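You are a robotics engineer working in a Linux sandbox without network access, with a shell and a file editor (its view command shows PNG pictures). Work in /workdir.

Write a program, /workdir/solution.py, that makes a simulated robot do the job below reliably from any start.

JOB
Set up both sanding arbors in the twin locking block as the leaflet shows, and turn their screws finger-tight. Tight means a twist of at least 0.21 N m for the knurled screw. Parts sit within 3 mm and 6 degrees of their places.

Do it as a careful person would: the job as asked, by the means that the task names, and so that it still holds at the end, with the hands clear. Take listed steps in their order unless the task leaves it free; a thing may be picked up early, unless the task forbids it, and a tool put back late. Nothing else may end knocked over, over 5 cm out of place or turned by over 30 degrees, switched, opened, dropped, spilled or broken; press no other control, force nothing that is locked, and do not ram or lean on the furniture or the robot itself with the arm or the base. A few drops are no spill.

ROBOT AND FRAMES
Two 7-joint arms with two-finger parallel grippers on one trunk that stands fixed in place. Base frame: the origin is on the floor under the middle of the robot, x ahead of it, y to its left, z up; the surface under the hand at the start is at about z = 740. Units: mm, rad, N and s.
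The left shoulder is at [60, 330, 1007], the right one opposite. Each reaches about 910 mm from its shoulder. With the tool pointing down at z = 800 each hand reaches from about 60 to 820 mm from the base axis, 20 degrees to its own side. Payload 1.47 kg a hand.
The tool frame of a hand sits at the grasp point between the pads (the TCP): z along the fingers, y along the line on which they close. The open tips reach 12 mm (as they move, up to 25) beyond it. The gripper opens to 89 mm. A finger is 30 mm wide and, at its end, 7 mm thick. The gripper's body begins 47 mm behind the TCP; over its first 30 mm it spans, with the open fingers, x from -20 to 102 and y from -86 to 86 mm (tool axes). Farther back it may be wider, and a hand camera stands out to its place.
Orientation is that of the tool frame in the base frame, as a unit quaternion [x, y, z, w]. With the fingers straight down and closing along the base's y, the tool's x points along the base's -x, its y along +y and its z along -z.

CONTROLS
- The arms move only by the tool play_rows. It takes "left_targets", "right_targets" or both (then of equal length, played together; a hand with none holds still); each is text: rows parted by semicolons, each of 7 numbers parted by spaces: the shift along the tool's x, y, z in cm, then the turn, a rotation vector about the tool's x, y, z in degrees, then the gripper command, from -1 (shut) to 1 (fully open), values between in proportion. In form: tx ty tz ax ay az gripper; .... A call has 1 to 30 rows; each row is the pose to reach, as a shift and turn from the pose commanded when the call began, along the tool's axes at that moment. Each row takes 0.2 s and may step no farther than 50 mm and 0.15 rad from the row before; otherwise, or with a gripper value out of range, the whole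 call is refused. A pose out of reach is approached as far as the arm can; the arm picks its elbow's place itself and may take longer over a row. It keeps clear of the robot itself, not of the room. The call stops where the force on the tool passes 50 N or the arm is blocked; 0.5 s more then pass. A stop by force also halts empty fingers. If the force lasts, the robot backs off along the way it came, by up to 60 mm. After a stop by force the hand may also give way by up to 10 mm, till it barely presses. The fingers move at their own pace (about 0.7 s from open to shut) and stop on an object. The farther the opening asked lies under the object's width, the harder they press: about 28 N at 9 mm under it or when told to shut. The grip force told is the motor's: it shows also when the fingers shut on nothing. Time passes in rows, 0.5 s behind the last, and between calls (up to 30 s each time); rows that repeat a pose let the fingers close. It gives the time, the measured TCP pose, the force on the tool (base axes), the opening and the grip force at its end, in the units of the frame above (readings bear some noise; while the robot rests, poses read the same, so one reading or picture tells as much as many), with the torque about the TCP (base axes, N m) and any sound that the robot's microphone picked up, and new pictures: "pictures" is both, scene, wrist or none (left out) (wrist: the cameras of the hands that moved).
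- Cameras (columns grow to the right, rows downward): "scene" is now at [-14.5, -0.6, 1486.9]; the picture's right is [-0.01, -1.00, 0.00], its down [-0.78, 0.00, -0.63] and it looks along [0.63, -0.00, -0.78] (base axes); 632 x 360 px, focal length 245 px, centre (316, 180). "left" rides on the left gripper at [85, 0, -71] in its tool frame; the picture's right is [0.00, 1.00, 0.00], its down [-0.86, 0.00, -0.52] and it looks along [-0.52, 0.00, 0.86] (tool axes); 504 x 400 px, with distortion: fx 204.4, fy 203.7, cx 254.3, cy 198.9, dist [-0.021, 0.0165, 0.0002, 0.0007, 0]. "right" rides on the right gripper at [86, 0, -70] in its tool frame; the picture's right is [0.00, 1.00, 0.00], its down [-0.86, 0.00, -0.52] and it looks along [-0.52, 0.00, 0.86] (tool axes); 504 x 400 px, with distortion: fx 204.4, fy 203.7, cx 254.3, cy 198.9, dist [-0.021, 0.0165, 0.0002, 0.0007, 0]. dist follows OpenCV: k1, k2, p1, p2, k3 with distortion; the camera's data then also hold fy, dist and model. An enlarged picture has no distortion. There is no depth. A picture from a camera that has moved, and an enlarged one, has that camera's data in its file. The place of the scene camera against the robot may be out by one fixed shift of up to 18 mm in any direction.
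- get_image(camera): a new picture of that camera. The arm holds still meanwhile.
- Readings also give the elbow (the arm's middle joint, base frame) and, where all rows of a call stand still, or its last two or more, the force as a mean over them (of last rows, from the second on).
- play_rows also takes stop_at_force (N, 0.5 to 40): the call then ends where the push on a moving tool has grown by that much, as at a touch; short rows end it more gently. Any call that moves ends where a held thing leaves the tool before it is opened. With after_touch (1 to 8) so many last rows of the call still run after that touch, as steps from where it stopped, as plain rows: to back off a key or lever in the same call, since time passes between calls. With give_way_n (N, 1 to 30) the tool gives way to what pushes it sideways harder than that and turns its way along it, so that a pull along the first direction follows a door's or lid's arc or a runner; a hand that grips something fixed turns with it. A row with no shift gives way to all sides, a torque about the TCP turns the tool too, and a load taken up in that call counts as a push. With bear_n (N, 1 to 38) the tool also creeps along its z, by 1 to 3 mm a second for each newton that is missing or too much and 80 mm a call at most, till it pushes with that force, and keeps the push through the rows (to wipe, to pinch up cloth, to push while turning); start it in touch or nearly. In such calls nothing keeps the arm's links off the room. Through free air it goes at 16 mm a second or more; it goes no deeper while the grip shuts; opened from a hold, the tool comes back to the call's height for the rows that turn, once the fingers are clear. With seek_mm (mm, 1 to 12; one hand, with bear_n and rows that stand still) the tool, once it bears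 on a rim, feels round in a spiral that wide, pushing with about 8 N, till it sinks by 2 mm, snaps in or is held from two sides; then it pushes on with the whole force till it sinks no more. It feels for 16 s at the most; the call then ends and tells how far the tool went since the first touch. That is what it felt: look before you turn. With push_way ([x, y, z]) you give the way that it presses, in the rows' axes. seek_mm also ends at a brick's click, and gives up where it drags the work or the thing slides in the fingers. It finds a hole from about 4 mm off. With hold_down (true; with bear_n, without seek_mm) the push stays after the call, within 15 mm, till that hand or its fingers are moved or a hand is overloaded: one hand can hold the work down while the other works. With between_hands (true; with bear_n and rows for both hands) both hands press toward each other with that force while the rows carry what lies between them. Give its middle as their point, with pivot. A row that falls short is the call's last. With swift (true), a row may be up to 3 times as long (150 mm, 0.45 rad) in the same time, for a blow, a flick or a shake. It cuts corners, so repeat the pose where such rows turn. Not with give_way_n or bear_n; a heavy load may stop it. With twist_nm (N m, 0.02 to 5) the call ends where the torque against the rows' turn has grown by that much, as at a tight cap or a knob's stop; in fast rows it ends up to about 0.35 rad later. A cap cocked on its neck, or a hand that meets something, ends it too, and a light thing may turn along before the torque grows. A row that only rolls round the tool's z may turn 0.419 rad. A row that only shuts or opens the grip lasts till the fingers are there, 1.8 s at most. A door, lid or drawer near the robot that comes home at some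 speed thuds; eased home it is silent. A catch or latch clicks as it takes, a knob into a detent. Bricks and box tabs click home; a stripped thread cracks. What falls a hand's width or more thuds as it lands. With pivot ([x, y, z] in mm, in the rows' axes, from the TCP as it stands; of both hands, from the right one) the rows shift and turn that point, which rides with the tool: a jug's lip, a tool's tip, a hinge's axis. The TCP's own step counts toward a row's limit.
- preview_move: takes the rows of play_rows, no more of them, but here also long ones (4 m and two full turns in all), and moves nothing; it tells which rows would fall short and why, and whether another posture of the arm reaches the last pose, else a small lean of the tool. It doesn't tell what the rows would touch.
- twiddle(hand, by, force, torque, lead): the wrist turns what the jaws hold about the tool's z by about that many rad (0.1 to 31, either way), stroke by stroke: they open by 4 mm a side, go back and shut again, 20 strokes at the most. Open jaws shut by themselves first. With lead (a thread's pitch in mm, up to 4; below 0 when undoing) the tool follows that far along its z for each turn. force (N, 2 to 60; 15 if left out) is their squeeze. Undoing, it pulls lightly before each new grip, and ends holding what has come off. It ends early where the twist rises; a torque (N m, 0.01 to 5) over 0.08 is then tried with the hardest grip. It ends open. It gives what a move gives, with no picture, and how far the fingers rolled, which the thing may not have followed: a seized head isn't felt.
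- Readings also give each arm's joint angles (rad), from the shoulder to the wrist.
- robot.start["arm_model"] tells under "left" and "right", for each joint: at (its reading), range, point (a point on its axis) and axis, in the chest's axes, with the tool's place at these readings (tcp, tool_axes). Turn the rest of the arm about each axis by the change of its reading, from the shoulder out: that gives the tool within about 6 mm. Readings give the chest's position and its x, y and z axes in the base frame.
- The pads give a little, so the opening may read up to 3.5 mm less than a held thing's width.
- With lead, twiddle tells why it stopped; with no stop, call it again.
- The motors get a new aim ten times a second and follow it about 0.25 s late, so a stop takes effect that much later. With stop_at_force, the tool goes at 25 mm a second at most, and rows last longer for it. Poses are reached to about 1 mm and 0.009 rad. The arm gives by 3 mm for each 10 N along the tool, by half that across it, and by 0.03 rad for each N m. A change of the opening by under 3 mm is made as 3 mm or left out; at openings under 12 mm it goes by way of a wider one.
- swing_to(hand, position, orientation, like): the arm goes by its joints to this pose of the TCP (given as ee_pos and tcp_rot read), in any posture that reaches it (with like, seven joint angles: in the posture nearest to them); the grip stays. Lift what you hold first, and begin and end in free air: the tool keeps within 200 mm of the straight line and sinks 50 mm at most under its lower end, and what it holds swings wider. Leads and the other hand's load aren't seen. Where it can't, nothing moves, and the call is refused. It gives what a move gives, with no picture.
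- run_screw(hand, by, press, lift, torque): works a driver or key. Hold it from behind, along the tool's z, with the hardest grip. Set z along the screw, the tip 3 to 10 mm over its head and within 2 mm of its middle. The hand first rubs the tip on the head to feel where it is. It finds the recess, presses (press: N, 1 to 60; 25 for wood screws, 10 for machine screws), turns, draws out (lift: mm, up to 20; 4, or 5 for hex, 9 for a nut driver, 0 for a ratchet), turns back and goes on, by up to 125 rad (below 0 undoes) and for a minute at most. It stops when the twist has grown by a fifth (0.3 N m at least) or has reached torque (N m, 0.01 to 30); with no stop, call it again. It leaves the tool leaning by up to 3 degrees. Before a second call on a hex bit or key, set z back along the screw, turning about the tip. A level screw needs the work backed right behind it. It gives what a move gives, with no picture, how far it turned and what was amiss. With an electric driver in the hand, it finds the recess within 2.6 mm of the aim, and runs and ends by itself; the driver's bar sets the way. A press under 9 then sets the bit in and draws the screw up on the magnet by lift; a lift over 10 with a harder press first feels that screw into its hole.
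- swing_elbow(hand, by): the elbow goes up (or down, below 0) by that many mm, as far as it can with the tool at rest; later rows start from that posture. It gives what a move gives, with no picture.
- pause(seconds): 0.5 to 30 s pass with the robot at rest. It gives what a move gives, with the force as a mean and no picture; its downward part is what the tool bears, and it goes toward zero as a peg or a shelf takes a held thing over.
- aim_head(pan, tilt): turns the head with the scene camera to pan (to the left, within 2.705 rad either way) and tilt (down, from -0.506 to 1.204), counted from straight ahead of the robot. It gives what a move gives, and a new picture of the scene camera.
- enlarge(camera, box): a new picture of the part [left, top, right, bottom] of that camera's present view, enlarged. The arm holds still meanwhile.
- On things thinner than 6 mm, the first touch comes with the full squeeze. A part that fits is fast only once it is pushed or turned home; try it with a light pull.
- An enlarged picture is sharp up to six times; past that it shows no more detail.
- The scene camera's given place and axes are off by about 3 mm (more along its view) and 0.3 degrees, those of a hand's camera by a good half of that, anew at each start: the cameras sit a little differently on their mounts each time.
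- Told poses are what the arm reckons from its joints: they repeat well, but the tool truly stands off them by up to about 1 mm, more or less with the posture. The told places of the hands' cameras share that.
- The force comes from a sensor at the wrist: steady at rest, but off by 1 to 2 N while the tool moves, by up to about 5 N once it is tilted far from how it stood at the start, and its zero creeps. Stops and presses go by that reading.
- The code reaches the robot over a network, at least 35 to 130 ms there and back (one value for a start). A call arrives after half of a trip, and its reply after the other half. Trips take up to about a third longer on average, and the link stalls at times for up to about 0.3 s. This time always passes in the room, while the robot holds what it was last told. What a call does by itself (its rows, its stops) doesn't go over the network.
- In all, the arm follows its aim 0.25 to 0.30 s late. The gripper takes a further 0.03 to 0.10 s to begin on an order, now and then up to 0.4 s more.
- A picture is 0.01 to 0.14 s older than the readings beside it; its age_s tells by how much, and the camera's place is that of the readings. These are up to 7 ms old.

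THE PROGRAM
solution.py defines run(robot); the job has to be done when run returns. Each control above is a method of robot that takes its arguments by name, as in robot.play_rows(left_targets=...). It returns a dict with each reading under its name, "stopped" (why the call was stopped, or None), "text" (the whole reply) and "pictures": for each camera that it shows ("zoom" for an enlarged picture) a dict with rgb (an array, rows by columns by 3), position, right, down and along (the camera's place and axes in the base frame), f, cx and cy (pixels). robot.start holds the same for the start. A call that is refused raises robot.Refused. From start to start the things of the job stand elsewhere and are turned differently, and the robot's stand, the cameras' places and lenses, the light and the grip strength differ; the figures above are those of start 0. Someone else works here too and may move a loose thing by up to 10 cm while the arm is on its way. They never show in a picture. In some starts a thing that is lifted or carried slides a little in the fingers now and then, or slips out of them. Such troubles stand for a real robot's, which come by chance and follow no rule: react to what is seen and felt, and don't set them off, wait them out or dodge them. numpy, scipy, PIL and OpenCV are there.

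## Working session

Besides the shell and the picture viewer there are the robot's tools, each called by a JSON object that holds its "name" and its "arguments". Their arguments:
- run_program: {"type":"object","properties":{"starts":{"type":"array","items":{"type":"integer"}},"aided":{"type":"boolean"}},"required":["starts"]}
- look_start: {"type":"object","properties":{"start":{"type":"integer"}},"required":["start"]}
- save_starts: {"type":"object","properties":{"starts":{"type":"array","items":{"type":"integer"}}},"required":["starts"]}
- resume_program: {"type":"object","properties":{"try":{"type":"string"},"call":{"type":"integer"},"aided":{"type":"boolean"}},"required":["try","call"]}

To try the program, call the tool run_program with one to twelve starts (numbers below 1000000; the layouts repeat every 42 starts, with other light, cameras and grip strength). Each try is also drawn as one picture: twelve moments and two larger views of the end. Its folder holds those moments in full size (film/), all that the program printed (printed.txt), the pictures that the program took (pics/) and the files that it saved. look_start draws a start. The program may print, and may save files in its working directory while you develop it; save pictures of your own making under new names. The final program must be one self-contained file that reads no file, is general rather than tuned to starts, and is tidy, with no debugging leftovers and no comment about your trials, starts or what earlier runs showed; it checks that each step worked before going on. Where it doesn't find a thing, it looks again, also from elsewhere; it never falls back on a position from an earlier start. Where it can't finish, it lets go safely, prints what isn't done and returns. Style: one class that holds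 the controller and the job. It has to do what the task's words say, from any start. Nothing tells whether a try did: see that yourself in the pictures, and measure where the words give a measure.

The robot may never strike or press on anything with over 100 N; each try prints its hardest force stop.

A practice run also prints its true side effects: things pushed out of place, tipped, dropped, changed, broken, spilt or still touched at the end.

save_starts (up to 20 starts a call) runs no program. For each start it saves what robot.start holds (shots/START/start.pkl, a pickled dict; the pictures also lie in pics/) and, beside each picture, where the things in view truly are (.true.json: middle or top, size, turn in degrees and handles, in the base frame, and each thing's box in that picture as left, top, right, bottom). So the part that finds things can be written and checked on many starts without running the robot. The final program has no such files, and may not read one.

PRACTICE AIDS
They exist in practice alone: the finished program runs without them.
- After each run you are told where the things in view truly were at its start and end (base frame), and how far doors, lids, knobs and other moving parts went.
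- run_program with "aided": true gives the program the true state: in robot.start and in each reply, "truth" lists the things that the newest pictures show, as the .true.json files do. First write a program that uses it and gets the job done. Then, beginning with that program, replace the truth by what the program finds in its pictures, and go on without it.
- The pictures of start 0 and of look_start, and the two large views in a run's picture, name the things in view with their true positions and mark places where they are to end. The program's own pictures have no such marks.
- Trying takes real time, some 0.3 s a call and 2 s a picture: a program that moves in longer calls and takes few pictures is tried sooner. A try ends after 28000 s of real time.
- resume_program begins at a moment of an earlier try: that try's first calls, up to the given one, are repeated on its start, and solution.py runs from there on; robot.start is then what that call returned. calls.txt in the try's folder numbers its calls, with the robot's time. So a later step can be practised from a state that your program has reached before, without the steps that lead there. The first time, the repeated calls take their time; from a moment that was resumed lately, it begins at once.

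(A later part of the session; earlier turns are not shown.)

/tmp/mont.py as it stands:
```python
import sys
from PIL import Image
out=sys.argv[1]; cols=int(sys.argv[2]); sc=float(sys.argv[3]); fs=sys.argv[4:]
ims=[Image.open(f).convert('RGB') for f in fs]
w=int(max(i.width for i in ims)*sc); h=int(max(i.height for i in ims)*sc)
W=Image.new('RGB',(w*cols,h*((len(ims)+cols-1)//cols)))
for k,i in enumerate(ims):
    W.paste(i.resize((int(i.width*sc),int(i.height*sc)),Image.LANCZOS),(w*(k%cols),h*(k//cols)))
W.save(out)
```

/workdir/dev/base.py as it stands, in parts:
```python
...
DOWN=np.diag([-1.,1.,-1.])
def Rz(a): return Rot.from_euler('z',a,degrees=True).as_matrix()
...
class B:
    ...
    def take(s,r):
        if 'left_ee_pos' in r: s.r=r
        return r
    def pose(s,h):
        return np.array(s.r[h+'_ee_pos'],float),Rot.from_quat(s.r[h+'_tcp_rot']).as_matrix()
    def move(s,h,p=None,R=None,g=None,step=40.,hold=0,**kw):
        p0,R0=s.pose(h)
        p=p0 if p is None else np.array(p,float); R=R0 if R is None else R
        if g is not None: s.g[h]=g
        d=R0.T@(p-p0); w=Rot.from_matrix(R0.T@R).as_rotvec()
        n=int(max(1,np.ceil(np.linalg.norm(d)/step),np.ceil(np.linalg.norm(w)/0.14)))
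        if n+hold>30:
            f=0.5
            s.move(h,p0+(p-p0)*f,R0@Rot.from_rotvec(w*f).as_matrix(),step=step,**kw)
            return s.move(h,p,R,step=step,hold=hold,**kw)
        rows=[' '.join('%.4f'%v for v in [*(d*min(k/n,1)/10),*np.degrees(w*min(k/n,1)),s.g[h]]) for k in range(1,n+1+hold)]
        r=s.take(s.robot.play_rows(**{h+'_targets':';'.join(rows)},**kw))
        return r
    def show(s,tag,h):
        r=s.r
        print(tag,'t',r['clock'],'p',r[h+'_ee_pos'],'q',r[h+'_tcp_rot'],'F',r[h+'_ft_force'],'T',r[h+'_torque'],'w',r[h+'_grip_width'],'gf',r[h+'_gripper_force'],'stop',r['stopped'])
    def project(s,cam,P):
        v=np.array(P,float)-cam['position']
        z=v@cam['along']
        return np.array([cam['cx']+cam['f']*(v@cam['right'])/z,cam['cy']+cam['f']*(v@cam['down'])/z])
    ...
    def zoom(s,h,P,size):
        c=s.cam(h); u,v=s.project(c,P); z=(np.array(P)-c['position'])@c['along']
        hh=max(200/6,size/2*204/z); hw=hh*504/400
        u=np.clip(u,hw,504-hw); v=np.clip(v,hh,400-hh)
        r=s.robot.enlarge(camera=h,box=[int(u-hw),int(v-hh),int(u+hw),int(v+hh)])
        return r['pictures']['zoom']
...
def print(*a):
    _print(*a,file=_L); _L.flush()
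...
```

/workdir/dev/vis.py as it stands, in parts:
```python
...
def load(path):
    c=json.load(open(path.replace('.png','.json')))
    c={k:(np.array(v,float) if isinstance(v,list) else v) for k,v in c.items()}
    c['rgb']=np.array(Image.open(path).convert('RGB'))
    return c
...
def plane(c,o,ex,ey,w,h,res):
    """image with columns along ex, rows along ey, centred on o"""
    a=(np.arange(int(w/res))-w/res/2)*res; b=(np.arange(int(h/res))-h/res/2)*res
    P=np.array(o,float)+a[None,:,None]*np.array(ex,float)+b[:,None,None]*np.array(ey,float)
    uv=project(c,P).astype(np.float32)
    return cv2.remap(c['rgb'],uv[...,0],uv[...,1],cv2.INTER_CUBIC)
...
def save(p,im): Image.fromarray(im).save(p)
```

```bash
cd /workdir; grep -v -E '^(right|left|chest|head|clock)' runs/006_start4/log.txt | cut -c1-250;  ls runs/006_start4/pics/*.png | xargs -n1 basename | tr '\n' ' '; python3 /tmp/mont.py /tmp/m.png 3 0.9 $(ls runs/006_start4/pics/*.png | tail -n +4 | head -6)
```

```text
at t 7.8 p [499.5, 245.4, 894.4] q [-0.103, 0.995, -0.001, 0.001] F [0.2, -0.4, 0.1] T [0.06, 0.02, 0.01] w 52.8 gf 0.1 stop None
grip t 9.4 p [499.5, 245.1, 894.4] q [-0.103, 0.995, 0.0, 0.001] F [0.4, -0.8, 0.2] T [0.01, 0.06, -0.02] w 22.1 gf 27.6 stop None
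lift t 11.8 p [498.6, 245.0, 1010.2] q [-0.104, 0.995, 0.001, -0.002] F [0.0, 0.0, -6.5] T [0.0, 0.0, 0.0] w 22.1 gf 27.6 stop None
over t 17.3 p [590.1, -80.2, 1010.2] q [0.002, 1.0, 0.001, 0.0] F [0.2, -0.1, -6.5] T [0.01, 0.03, 0.0] w 22.1 gf 27.3 stop None
down t 21.0 p [589.6, -81.1, 950.6] q [0.001, 1.0, 0.001, 0.0] F [0.9, 0.0, -4.7] T [-0.02, 0.0, 0.01] w 22.1 gf 28.0 stop stopped in row 8 (left hand): the force on the tool changed by as much as was asked; the commanded pose now lies on the row's l
stopped in row 8 (left hand): the force on the tool changed by as much as was asked; the commanded pose now lies on the row's line, as far along as the tool got
open t 23.5 p [589.8, -80.9, 949.1] q [0.001, 1.0, -0.004, 0.0] F [0.5, 0.0, -0.5] T [0.0, 0.07, 0.0] w 53.6 gf 0.1 stop None
at t 32.3 p [586.5, 263.2, 895.3] q [-0.317, 0.949, 0.0, -0.002] F [0.3, -0.4, -0.1] T [0.06, 0.05, 0.0] w 53.6 gf 0.0 stop None
grip t 34.0 p [586.1, 262.7, 895.1] q [-0.317, 0.949, 0.0, 0.001] F [1.2, -0.6, -0.2] T [0.06, 0.15, 0.0] w 22.1 gf 28.1 stop None
lift t 36.4 p [587.3, 262.9, 1009.8] q [-0.317, 0.949, 0.0, 0.001] F [0.3, -0.5, -6.9] T [0.07, 0.05, 0.0] w 22.1 gf 28.3 stop None
over t 39.7 p [590.4, 49.3, 1010.3] q [0.002, 1.0, -0.003, 0.002] F [0.6, 0.0, -6.5] T [0.02, 0.11, -0.01] w 22.1 gf 28.0 stop None
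down t 45.0 p [590.7, 49.2, 912.7] q [-0.002, 1.0, 0.001, 0.003] F [2.5, -0.2, -5.0] T [-0.04, -0.01, 0.02] w 22.1 gf 27.7 stop stopped in row 12 (left hand): the force on the tool changed by as much as was asked; the commanded pose now lies on the r
stopped in row 12 (left hand): the force on the tool changed by as much as was asked; the commanded pose now lies on the row's line, as far along as the tool got
open t 46.9 p [589.8, 49.2, 912.5] q [-0.002, 1.0, 0.001, 0.003] F [0.6, -0.2, -0.7] T [0.03, 0.09, 0.01] w 53.6 gf 0.2 stop None
pre t 53.5 p [429.0, 90.7, 789.7] q [0.003, 1.0, 0.001, 0.0] F [0.6, 0.1, -0.4] T [-0.01, 0.1, -0.01] w 66.3 gf 0.0 stop None
touch 1.0 t 63.2 p [420.5, 339.8, 752.7] q [0.003, 1.0, -0.002, -0.001] F [0.4, -0.3, 0.6] T [0.03, 0.1, 0.01] w 88.9 gf 0.4 stop stopped in row 18 (left hand): the force on the tool changed by as much as was asked; the commanded pose now lies on the
touch 0.5 t 68.7 p [420.1, 340.1, 759.8] q [0.002, 1.0, -0.001, 0.001] F [0.5, -0.6, 0.2] T [0.06, 0.06, 0.0] w 66.3 gf 0.1 stop stopped in row 13 (left hand): the force on the tool changed by as much as was asked; the commanded pose now lies on the 
touch 0.1 t 73.7 p [420.0, 340.4, 763.1] q [0.001, 1.0, -0.001, 0.002] F [0.0, 0.3, 0.5] T [-0.02, 0.0, 0.01] w 48.4 gf 0.2 stop stopped in row 10 (left hand): the force on the tool changed by as much as was asked; the commanded pose now lies on the 
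touch -0.2 t 78.6 p [420.4, 340.0, 764.5] q [-0.002, 1.0, -0.001, 0.002] F [0.3, 0.2, 0.2] T [0.0, 0.03, 0.01] w 35.6 gf 0.2 stop stopped in row 9 (left hand): the force on the tool changed by as much as was asked; the commanded pose now lies on the 
touch -0.5 t 83.3 p [420.2, 339.6, 765.3] q [-0.003, 1.0, -0.001, 0.001] F [0.3, -0.4, 0.2] T [0.06, 0.05, 0.0] w 22.4 gf 0.1 stop stopped in row 9 (left hand): the force on the tool changed by as much as was asked; the commanded pose now lies on the
000_left.png 000_right.png 000_scene.png 006_zoom.png 010_zoom.png 016_left.png 018_zoom.png 019_left.png 023_zoom.png 029_zoom.png 033_zoom.png 038_left.png 041_zoom.png 042_left.png 045_zoom.png 
```

View /tmp/m.png

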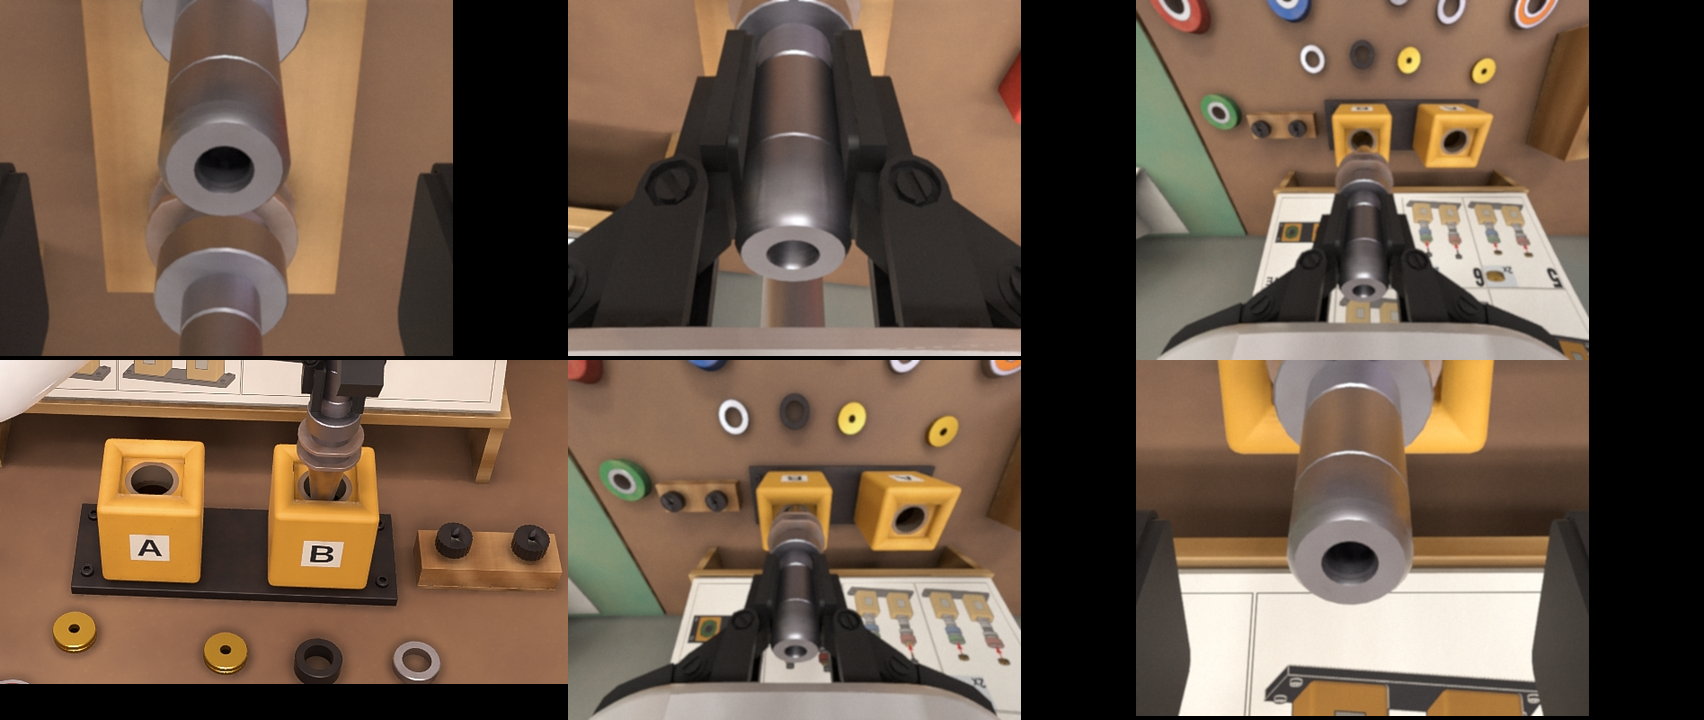

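```bash
cd /workdir
cat dev/base.py > solution.py; cat >> solution.py <<'E'
def run(robot):
    b=B(robot)
    b.move('right',[480,-190,1090],DOWN); b.move('left',[480,190,1090],DOWN)
    T={}
    def add(r):
        for t in r.get('truth') or []:
            if 'size' in t: T[(t['name'],tuple(t['centre']))]=t
    add(robot.start)
    for h in ('left','right'):
        add(robot.get_image(camera=h))
        add(robot.enlarge(camera=h,box=[126,0,378,200]))
    T=list(T.values())
    json.dump(T,open('truth.json','w'))
    b.move('right',[330,-380,1080],DOWN)
    for t in T:
        if t['name']=='long arbor':
            x,y,z=t['centre']
            b.move('left',[x,y,1030],DOWN)
            b.zoom('left',[x,y,880],110)
            b.move('left',[x-30,y,965],DOWN)
            b.zoom('left',[x,y,875],100)
            b.move('left',[x,y,1030],DOWN)
    b.move('left',[590,50,1030],DOWN,pictures='wrist')
    b.zoom('left',[600,-15,835],220)
    b.move('left',[330,380,1080],DOWN)
    b.move('right',[450,-200,1000],DOWN)
    seen=set()
    for t in T:
        if t['name'] in seen or t['size'][0]>60 or t['name']=='long arbor' : continue
        x,y,z=t['centre']
        if y>150: continue
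        seen.add(t['name'])
        top=t['foot_top_z'][1]
        b.move('right',[x,y,1000],DOWN,g=(t['size'][0]+14)/44.5-1)
        b.move('right',[x-20,y,top+100],DOWN)
        b.zoom('right',[x,y,top],80)
        b.move('right',[x,y,1000],DOWN)
    b.move('right',[450,0,1000],DOWN,g=0.1)
    c=robot.get_image(camera='scene')['pictures']['scene']
    u,v=b.project(c,[450,0,1080])
    robot.enlarge(camera='scene',box=[int(u-90),int(v-55),int(u+90),int(v+55)])
    b.move('right',[450,0,1000],Rz(-90)@DOWN,g=0.1)
    robot.enlarge(camera='scene',box=[int(u-90),int(v-55),int(u+90),int(v+55)])
E
```

```text
(no output)
```

{"name": "run_program", "arguments": {"starts": [9,7,10], "aided": true}}

```text
start 9: the program ran to its end; ended at 74 s after 58 calls; force stops 0; side effects: none; picture: runs/007_start9/film.png
truly, at the start (base frame, mm): long arbor middle [501.0, 274.0, 835.0], turned -104.0 degrees; black distance ring middle [489.0, -82.0, 747.0], turned 102.0 degrees; guide bearing middle [447.0, 148.0, 746.0], turned 105.0 degrees; silver distance ring middle [571.0, -198.0, 744.0], turned 95.0 degrees; red sanding drum middle [420.0, -300.0, 750.0], turned 82.0 degrees; cup washer middle [518.0, 110.0, 745.0], turned 87.0 degrees; long arbor middle [588.0, 252.0, 835.0], turned -79.0 degrees; silver distance ring middle [450.0, 48.0, 744.0], turned 95.0 degrees; blue sanding drum middle [443.0, -210.0, 750.0], turned 77.0 degrees; silver distance ring middle [404.0, -63.0, 744.0], turned 93.0 degrees; green polishing drum middle [540.0, -318.0, 749.0], turned 106.0 degrees; cup washer middle [485.0, -17.0, 745.0], turned 76.0 degrees; knurled screw middle [702.0, -276.0, 764.0], turned 84.0 degrees; knurled screw middle [696.0, -336.0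, 764.0], turned 84.0 degrees; arbor stand middle [544.0, 263.0, 780.0], turned -104.0 degrees; scrap tray middle [518.0, 473.0, 755.0], turned -90.0 degrees
truly, at the end (base frame, mm): long arbor middle [501.0, 274.0, 835.0], turned -104.0 degrees; black distance ring middle [489.0, -82.0, 747.0], turned 102.0 degrees; guide bearing middle [447.0, 148.0, 746.0], turned 105.0 degrees; silver distance ring middle [571.0, -198.0, 744.0], turned 95.0 degrees; red sanding drum middle [420.0, -300.0, 750.0], turned 82.0 degrees; cup washer middle [518.0, 110.0, 745.0], turned 87.0 degrees; long arbor middle [588.0, 252.0, 835.0], turned -79.0 degrees; silver distance ring middle [450.0, 48.0, 744.0], turned 95.0 degrees; blue sanding drum middle [443.0, -210.0, 750.0], turned 77.0 degrees; silver distance ring middle [404.0, -63.0, 744.0], turned 93.0 degrees; green polishing drum middle [540.0, -318.0, 749.0], turned 106.0 degrees; cup washer middle [485.0, -17.0, 745.0], turned 76.0 degrees; knurled screw middle [702.0, -276.0, 764.0], turned 84.0 degrees; knurled screw middle [696.0, -336.0, 764.0], turned 84.0 degrees; arbor leaflet middle [787.0, -17.0, 953.0], turned -90.0 degrees; arbor stand middle [544.0, 263.0, 780.0], turned -104.0 degrees
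truly, parts that move: brown mailer left inner wall turns from 90 (shut) to 0 (open) degrees: 0 at the start, 0 to 0 on the way, 0 at the end; brown mailer left wall top turns from 90 (shut) to 0 (open) degrees: 0 at the start, 0 to 0 on the way, 0 at the end

start 7: the program ran to its end; ended at 70 s after 58 calls; force stops 0; side effects: none; picture: runs/007_start7/film.png
truly, at the start (base frame, mm): long arbor middle [495.0, 251.0, 835.0], turned -63.0 degrees; black distance ring middle [499.0, -53.0, 747.0], turned 119.0 degrees; guide bearing middle [444.0, 127.0, 746.0], turned 66.0 degrees; silver distance ring middle [534.0, -203.0, 744.0], turned 103.0 degrees; red sanding drum middle [423.0, -319.0, 750.0], turned 97.0 degrees; cup washer middle [530.0, 159.0, 745.0], turned 102.0 degrees; long arbor middle [575.0, 292.0, 835.0], turned -38.0 degrees; silver distance ring middle [420.0, 15.0, 744.0], turned 80.0 degrees; blue sanding drum middle [448.0, -216.0, 750.0], turned 81.0 degrees; silver distance ring middle [476.0, -115.0, 744.0], turned 78.0 degrees; green polishing drum middle [521.0, -315.0, 749.0], turned 85.0 degrees; cup washer middle [486.0, 23.0, 745.0], turned 89.0 degrees; knurled screw middle [613.0, -228.0, 764.0], turned 107.0 degrees; knurled screw middle [631.0, -285.0, 764.0], turned 107.0 degrees; arbor stand middle [535.0, 272.0, 780.0], turned -63.0 degrees; screw stand middle [622.0, -256.0, 753.0], turned -73.0 degrees
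truly, at the end (base frame, mm): long arbor middle [495.0, 251.0, 835.0], turned -63.0 degrees; black distance ring middle [499.0, -53.0, 747.0], turned 119.0 degrees; guide bearing middle [444.0, 127.0, 746.0], turned 66.0 degrees; silver distance ring middle [534.0, -203.0, 744.0], turned 103.0 degrees; red sanding drum middle [423.0, -319.0, 750.0], turned 97.0 degrees; cup washer middle [530.0, 159.0, 745.0], turned 102.0 degrees; long arbor middle [575.0, 292.0, 835.0], turned -38.0 degrees; silver distance ring middle [420.0, 15.0, 744.0], turned 80.0 degrees; blue sanding drum middle [448.0, -216.0, 750.0], turned 81.0 degrees; silver distance ring middle [476.0, -115.0, 744.0], turned 78.0 degrees; green polishing drum middle [521.0, -315.0, 749.0], turned 85.0 degrees; cup washer middle [486.0, 23.0, 745.0], turned 89.0 degrees; knurled screw middle [613.0, -228.0, 764.0], turned 107.0 degrees; knurled screw middle [631.0, -285.0, 764.0], turned 107.0 degrees; arbor leaflet middle [787.0, -17.0, 953.0], turned -90.0 degrees; arbor stand middle [535.0, 272.0, 780.0], turned -63.0 degrees
truly, parts that move: brown mailer left inner wall turns from 90 (shut) to 0 (open) degrees: 0 at the start, 0 to 0 on the way, 0 at the end

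start 10: the program ran to its end; ended at 64 s after 58 calls; force stops 0; side effects: none; picture: runs/007_start10/film.png
truly, at the start (base frame, mm): long arbor middle [565.0, 288.0, 835.0], turned -85.0 degrees; black distance ring middle [493.0, -75.0, 747.0], turned 73.0 degrees; guide bearing middle [443.0, 107.0, 746.0], turned 66.0 degrees; silver distance ring middle [499.0, -134.0, 744.0], turned 94.0 degrees; red sanding drum middle [443.0, -295.0, 750.0], turned 79.0 degrees; cup washer middle [547.0, 165.0, 745.0], turned 103.0 degrees; long arbor middle [655.0, 297.0, 835.0], turned -60.0 degrees; silver distance ring middle [435.0, 13.0, 744.0], turned 86.0 degrees; blue sanding drum middle [420.0, -192.0, 750.0], turned 99.0 degrees; silver distance ring middle [412.0, -101.0, 744.0], turned 79.0 degrees; green polishing drum middle [527.0, -222.0, 749.0], turned 78.0 degrees; cup washer middle [508.0, 29.0, 745.0], turned 122.0 degrees; knurled screw middle [636.0, -253.0, 764.0], turned 74.0 degrees; knurled screw middle [619.0, -311.0, 764.0], turned 74.0 degrees; arbor stand middle [610.0, 293.0, 780.0], turned -85.0 degrees; scrap tray middle [518.0, 473.0, 755.0], turned -90.0 degrees
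truly, at the end (base frame, mm): long arbor middle [565.0, 288.0, 835.0], turned -85.0 degrees; black distance ring middle [493.0, -75.0, 747.0], turned 73.0 degrees; guide bearing middle [443.0, 107.0, 746.0], turned 66.0 degrees; silver distance ring middle [499.0, -134.0, 744.0], turned 94.0 degrees; red sanding drum middle [443.0, -295.0, 750.0], turned 79.0 degrees; cup washer middle [547.0, 165.0, 745.0], turned 103.0 degrees; long arbor middle [655.0, 297.0, 835.0], turned -60.0 degrees; silver distance ring middle [435.0, 13.0, 744.0], turned 86.0 degrees; blue sanding drum middle [420.0, -192.0, 750.0], turned 99.0 degrees; silver distance ring middle [412.0, -101.0, 744.0], turned 79.0 degrees; green polishing drum middle [527.0, -222.0, 749.0], turned 78.0 degrees; cup washer middle [508.0, 29.0, 745.0], turned 122.0 degrees; knurled screw middle [636.0, -253.0, 764.0], turned 74.0 degrees; knurled screw middle [619.0, -311.0, 764.0], turned 74.0 degrees; arbor leaflet middle [787.0, -17.0, 953.0], turned -90.0 degrees; left sprung finger middle [537.0, 620.0, 849.0], turned to -0.0 degrees (shut 0.0, open 16.0)
truly, parts that move: brown mailer left inner wall turns from 90 (shut) to 0 (open) degrees: 0 at the start, 0 to 0 on the way, 0 at the end; brown mailer left wall top turns from 90 (shut) to 0 (open) degrees: 0 at the start, 0 to 0 on the way, 0 at the end; left sprung finger turns from 0 (shut) to 16 (open) degrees: -0 at the start, -0 to -0 on the way, -0 at the end
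```

```bash
cd /workdir
ls runs/007_start9/pics/*.png | xargs -n1 basename | tr '\n' ' '; python3 /tmp/mont.py /tmp/m.png 5 0.75 $(ls runs/007_start9/pics/*.png | tail -n +4 | head -18); python3 /tmp/mont.py /tmp/m2.png 2 1.2 $(ls runs/007_start9/pics/*.png | tail -n 2)
```

```text
000_left.png 000_right.png 000_scene.png 003_left.png 004_zoom.png 005_right.png 006_zoom.png 010_zoom.png 012_zoom.png 015_zoom.png 017_zoom.png 020_left.png 021_zoom.png 028_zoom.png 033_zoom.png 038_zoom.png 043_zoom.png 048_zoom.png 053_zoom.png 058_zoom.png 063_zoom.png 067_scene.png 068_zoom.png 070_zoom.png 
```

View /tmp/m.png

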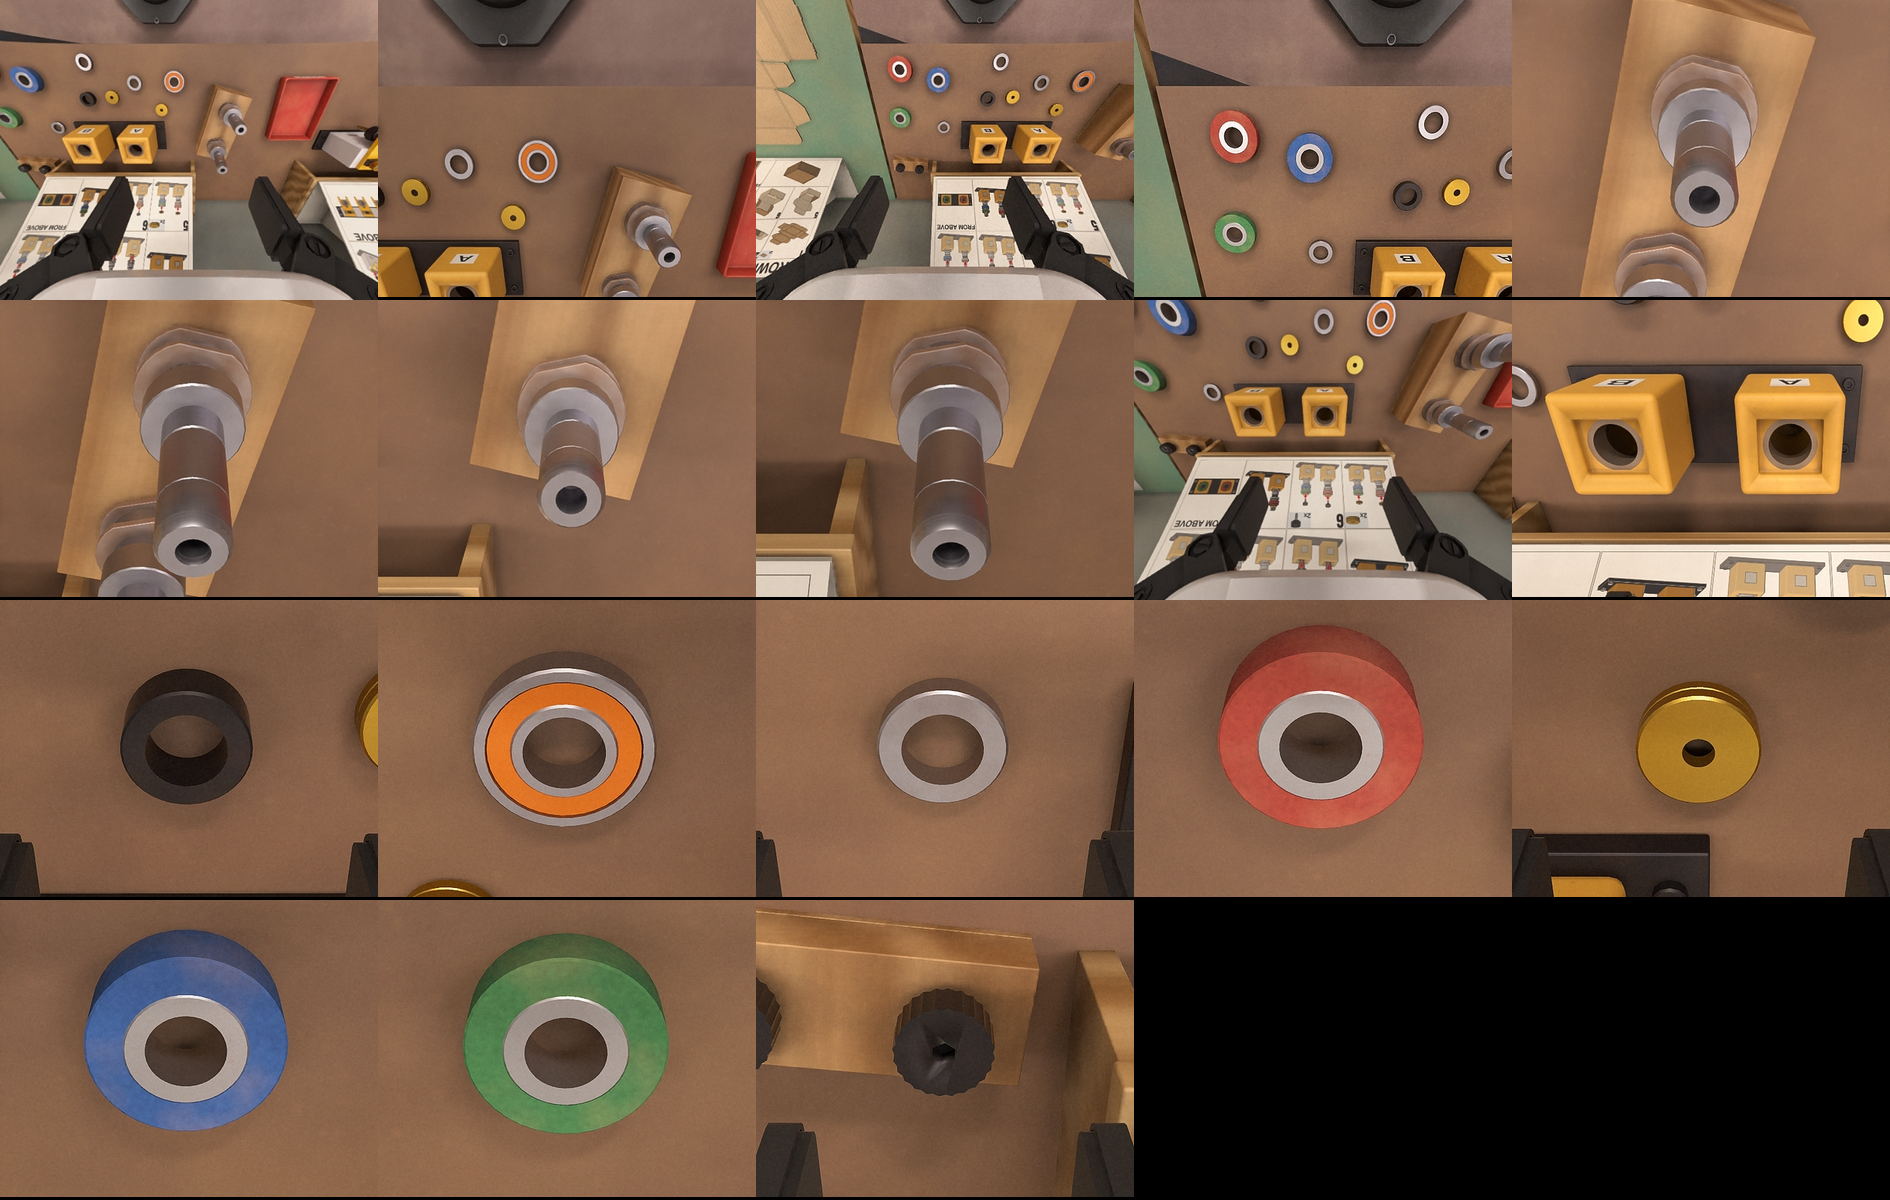

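View /tmp/m2.png

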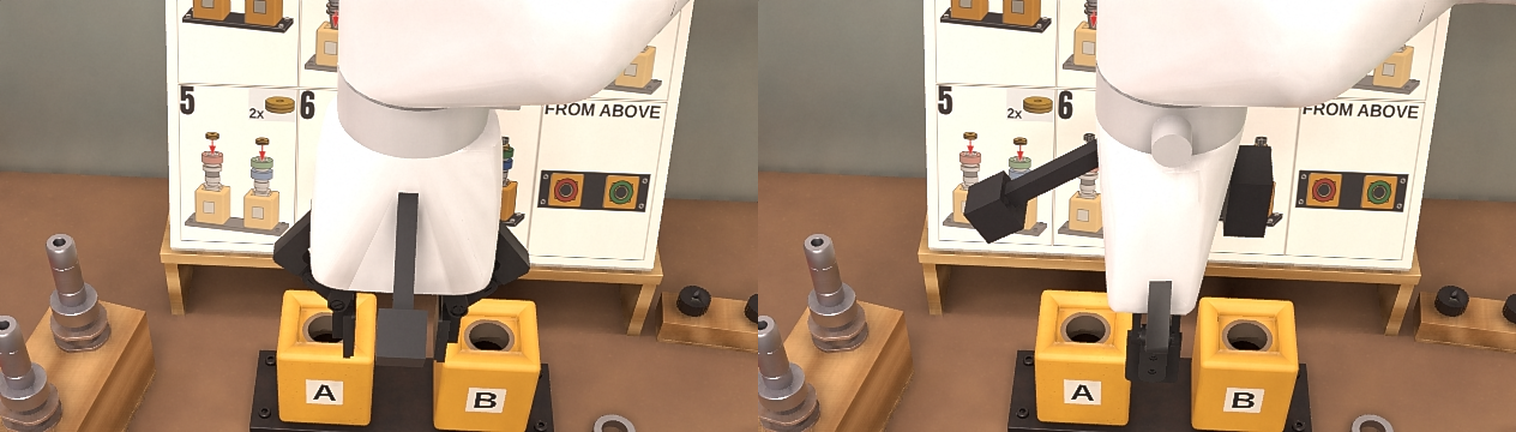

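```bash
cd /workdir; cat > /tmp/a.py <<'E'
import sys; sys.path.insert(0,'/workdir/dev')
from vis import *
from scipy.ndimage import gaussian_filter1d
from scipy.signal import find_peaks
d='/workdir/runs/007_start9/pics/'
def grid(im,res,o0,o1,s0=1,s1=1,st=20):
    h,w=im.shape[:2]
    for k in range(-400,401,st):
        x=int(w/2+k/res); y=int(h/2+k/res)
        if 0<=x<w: cv2.line(im,(x,0),(x,h),(0,200,0),1); cv2.putText(im,str(o0+s0*k),(x+1,12),0,.35,(255,0,0))
        if 0<=y<h: cv2.line(im,(0,y),(w,y),(0,200,0),1); cv2.putText(im,str(o1+s1*k),(0,y-2),0,.35,(255,0,0))
    return im
a=grid(plane(load(d+'068_zoom.png'),[450,0,1080],[0,-1,0],[0,0,-1],240,300,0.4),.4,0,80,1,-1)
b=grid(plane(load(d+'070_zoom.png'),[450,0,1080],[0,-1,0],[0,0,-1],240,300,0.4),.4,0,80,1,-1)
save('/tmp/m.png',np.hstack([a,b]))
# radial edge profiles
def prof(c,cen,rmax,sect=None):
    t=np.radians(np.arange(0,360,3)); r=np.arange(1,rmax,0.05)
    best=None
    img=cv2.GaussianBlur(c['rgb'].astype(np.float32),(0,0),0.8)
    def P(cen):
        Q=np.array(cen)+np.stack([r[None]*np.cos(t)[:,None],r[None]*np.sin(t)[:,None],0*r[None]*t[:,None]],-1)
        uv=project(c,Q).astype(np.float32); s=cv2.remap(img,uv[...,0],uv[...,1],cv2.INTER_LINEAR)
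        g=gaussian_filter1d(s,2,axis=1,order=1); return np.median(np.linalg.norm(g,axis=2),0)
    cen=np.array(cen,float)
    for st in (1,.5,.2,.05):
        for it in range(3):
            cand=[cen+[dx*st,dy*st,0] for dx in(-2,-1,0,1,2) for dy in(-2,-1,0,1,2)]
            cen=max(cand,key=lambda q:(P(q)**2).sum())
    p=P(cen); pk,_=find_peaks(p,prominence=p.max()*.08)
    return cen,[(round(float(r[i]),2),round(float(p[i]),1)) for i in pk]
T=json.load(open(d+'../truth.json'))
for f,n in zip(['028','033','038','043','048','053','058','063'],['black','guide','silver','red','cup','blue','green','knurled']):
    t=[t for t in T if t['name'].startswith(n) and t['centre'][1]<=150][0]
    cen=t['centre'][:2]+[t['foot_top_z'][1]]
    q,p=prof(load(d+f+'_zoom.png'),cen,t['size'][0]/2+3); print(n,q-cen,p)
for f,cen in [('010',[501,274,921]),('012',[501,274,921]),('015',[588,252,921]),('017',[588,252,921])]:
    q,p=prof(load(d+f+'_zoom.png'),cen,13); print('top',q-cen,p)
for z in (826,830,834):
  for y in (49,-83):
    q,p=prof(load(d+'021_zoom.png'),[598,y,z],25); print('bore',q,p)
E
python3 /tmp/a.py
```

```text
black [-0.9  -0.85  0.  ] [(11.05, 1.6), (17.85, 7.2)]
guide [-0.55 -1.3   0.  ] [(11.2, 14.7), (14.05, 9.1), (14.6, 7.1), (20.55, 9.9), (21.35, 13.4), (24.15, 10.0)]
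silver [-1.15 -1.2   0.  ] [(11.15, 13.4), (17.25, 9.6), (17.85, 3.2)]
red [-0.95 -0.55  0.  ] [(11.15, 19.4), (16.75, 12.3), (27.05, 3.0)]
cup [-0.75 -0.95  0.  ] [(1.35, 1.6), (4.45, 14.9), (16.2, 8.7)]
blue [-1.05 -1.05  0.  ] [(11.15, 18.0), (16.7, 11.3), (27.1, 3.6)]
green [-0.55 -0.75  0.  ] [(11.2, 16.4), (16.8, 11.3), (27.2, 2.5)]
knurled [-0.2  -0.95  0.  ] [(1.75, 0.6), (3.05, 2.8), (13.75, 3.3)]
top [0.45 0.7  0.  ] [(4.95, 15.0), (9.55, 8.4)]
top [0.75 0.45 0.  ] [(5.0, 15.5), (9.6, 7.2)]
top [0.55 0.95 0.  ] [(4.95, 14.1), (9.5, 7.8)]
top [1.05 1.1  0.  ] [(4.95, 15.0), (9.6, 6.2)]
bore [598.65  49.5  826.  ] [(16.4, 5.4), (20.8, 1.9)]
bore [599.05 -84.1  826.  ] [(16.4, 6.2), (21.05, 2.2)]
bore [597.4   49.45 830.  ] [(16.25, 5.5), (20.65, 1.9)]
bore [597.7 -82.2 830. ] [(16.15, 6.3), (20.65, 2.1)]
bore [595.95  49.5  834.  ] [(16.0, 5.6), (20.2, 2.0)]
bore [596.35 -80.25 834.  ] [(15.95, 6.4), (20.3, 2.2)]
```

View /tmp/m.png

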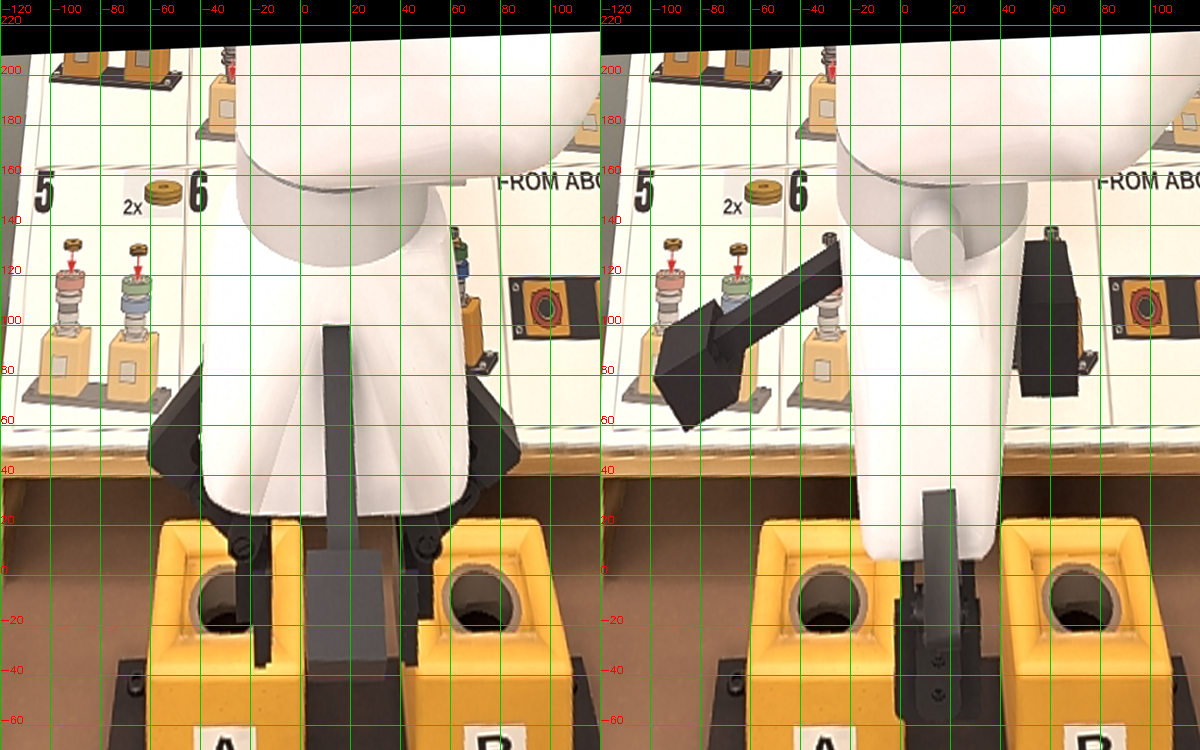

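```bash
cd /workdir
grep -n . runs/006_start4/calls.txt | sed -n 36,44p | cut -c1-100
cat dev/base.py > solution.py; cat >> solution.py <<'E'
def go(b,h,p,R,**kw):
    b.move(h,p,R,**kw); b.move(h,p,R)
def raw(b,h,rows,**kw):
    return b.take(robot_.play_rows(**{h+'_targets':';'.join(' '.join('%.4f'%v for v in [*r,b.g[h]]) for r in rows)},**kw))
def run(robot):
    global robot_; robot_=robot
    b=B(robot)
    b.move('left',[330,380,1080],DOWN)
    h='right'
    b.move(h,[598,-83,1000],DOWN,g=0.1); b.show('a',h)
    for k in range(3): raw(b,h,[[0]*6]); b.show('zero',h)
    for k in range(4): raw(b,h,[[0.03,0,0,0,0,0]]); b.show('x-.3',h)
    for k in range(4): raw(b,h,[[-0.03,0,0,0,0,0]]); b.show('x+.3',h)
    for k in range(4): raw(b,h,[[0,0,0.5,0,0,0]]); b.show('z-5',h)
    for k in range(2): raw(b,h,[[0,0,-0.5,0,0,0]]*4); b.show('z+5 hold',h)
    def put(x,y,d,H,seat,tip,off=0):
        g=(d+14)/44.5-1
        b.move(h,[x,y,1000],DOWN,g=g); go(b,h,[x,y,800],DOWN); b.move(h,[x,y,740+tip+1.5],DOWN,step=5,stop_at_force=5); b.show('at',h)
        z0=b.pose(h)[0][2]-740
        b.move(h,g=-1); b.show('grip',h)
        b.move(h,[x,y,1000],DOWN); b.show('lift',h)
        go(b,h,[598+off,-83,929+z0+50],DOWN); b.zoom(h,[598,-83,955],90)
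        go(b,h,[598+off,-83,929+z0+4],DOWN); b.show('over',h)
        r=b.move(h,[598+off,-83,seat+z0-3],DOWN,step=5,stop_at_force=6); b.show('down %.1f'%(seat+z0),h)
        if b.pose(h)[0][2]>seat+z0+2:
            r=raw(b,h,[[0]*6]*3,bear_n=8,seek_mm=4); b.show('seek',h); print(r['text'].split('clock')[0])
        b.zoom(h,b.pose(h)[0]-[0,0,15],90)
        b.move(h,g=g); b.move(h,b.pose(h)[0]*[1,1,0]+[0,0,1000],DOWN)
    put(496,-158,36,9,869,24.5)
    put(424,-178,56,20,878,22,2.5)
    put(418,-33,36,9,898,24.5)
    put(571,-324,56,18,907,22)
    put(498,-12,34,10,925,24.6)
    b.zoom(h,[598,-83,935],70)
    x,y=593,-249
    b.move(h,[x,y,1000],DOWN,g=0); go(b,h,[x,y,830],DOWN); b.move(h,[x,y,797],DOWN,step=5,stop_at_force=5); b.show('at',h)
    b.move(h,g=-1); b.show('grip',h)
    b.move(h,[x,y,1020],DOWN); b.zoom(h,[x,y,995],70)
    go(b,h,[598,-83,995],DOWN); b.zoom(h,[598,-83,955],80)
    r=b.move(h,[598,-83,955],DOWN,step=3,stop_at_force=4); b.show('down',h);  b.zoom(h,[598,-83,945],80)
    for k in range(3):
        r=b.take(robot.twiddle(hand=h,by=31,force=15,torque=0.3,lead=1.25)); b.show('tw',h); print([l for l in r['text'].split('\n') if not l.startswith(('left','right_','chest'))], [k for k in r if not k.startswith(('left','right_','chest'))])
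        robot.enlarge(camera='scene',box=[335,125,385,170])
E
```

```text
36:36 46.9 s play_rows
37:37 47.9 s play_rows
38:38 48.0 s enlarge
39:39 49.1 s play_rows
40:40 51.1 s play_rows
41:41 53.5 s play_rows
42:42 54.8 s play_rows
43:43 56.9 s play_rows
44:44 59.0 s play_rows
```

{"name": "resume_program", "arguments": {"try": "006_start4", "call": 39, "aided": true}}

```text
start 4: the program ran to its end; ended at 389 s after 116 calls; force stops 0; side effects: none; picture: runs/008_start4/film.png
truly, at the start (base frame, mm): long arbor middle [499.0, 245.0, 835.0], turned -78.0 degrees; black distance ring middle [491.0, -82.0, 747.0], turned 108.0 degrees; guide bearing middle [437.0, 145.0, 746.0], turned 87.0 degrees; silver distance ring middle [496.0, -158.0, 744.0], turned 68.0 degrees; red sanding drum middle [438.0, -320.0, 750.0], turned 59.0 degrees; cup washer middle [512.0, 106.0, 745.0], turned 57.0 degrees; long arbor middle [587.0, 263.0, 835.0], turned -53.0 degrees; silver distance ring middle [437.0, 37.0, 744.0], turned 62.0 degrees; blue sanding drum middle [424.0, -178.0, 750.0], turned 101.0 degrees; silver distance ring middle [418.0, -33.0, 744.0], turned 110.0 degrees; green polishing drum middle [571.0, -324.0, 749.0], turned 80.0 degrees; cup washer middle [498.0, -12.0, 745.0], turned 99.0 degrees; knurled screw middle [593.0, -189.0, 764.0], turned 90.0 degrees; knurled screw middle [593.0, -249.0, 764.0], turned 90.0 degrees; screw stand middle [593.0, -219.0, 753.0], turned -90.0 degrees; arbor stand middle [543.0, 254.0, 780.0], turned -78.0 degrees
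truly, at the end (base frame, mm): long arbor middle [598.0, -83.0, 843.0], turned -92.0 degrees; black distance ring middle [491.0, -82.0, 747.0], turned 108.0 degrees; guide bearing middle [437.0, 145.0, 746.0], turned 87.0 degrees; silver distance ring middle [439.0, -91.0, 744.0], turned 69.0 degrees; red sanding drum middle [438.0, -320.0, 750.0], turned 59.0 degrees; cup washer middle [512.0, 106.0, 745.0], turned 57.0 degrees; long arbor middle [598.0, 49.0, 843.0], turned -90.0 degrees; silver distance ring middle [437.0, 37.0, 744.0], turned 62.0 degrees; blue sanding drum middle [598.0, -83.0, 880.0], turned 98.0 degrees; silver distance ring middle [598.0, -83.0, 894.0], turned 105.0 degrees; green polishing drum middle [598.0, -83.0, 908.0], turned 75.0 degrees; cup washer middle [598.0, -83.0, 929.0], turned 96.0 degrees; knurled screw middle [593.0, -189.0, 764.0], turned 90.0 degrees; knurled screw middle [598.0, -83.0, 933.0], turned 48.0 degrees; arbor leaflet middle [787.0, -17.0, 953.0], turned -90.0 degrees; screw stand middle [593.0, -219.0, 753.0], turned -90.0 degrees
truly, parts that move: brown mailer left inner wall turns from 90 (shut) to 0 (open) degrees: 0 at the start, 0 to 0 on the way, 0 at the end; brown mailer left wall top turns from 90 (shut) to 0 (open) degrees: 0 at the start, 0 to 0 on the way, 0 at the end; brown mailer left lid wing turns from 90 (shut) to 0 (open) degrees: 0 at the start, 0 to 0 on the way, 0 at the end
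```

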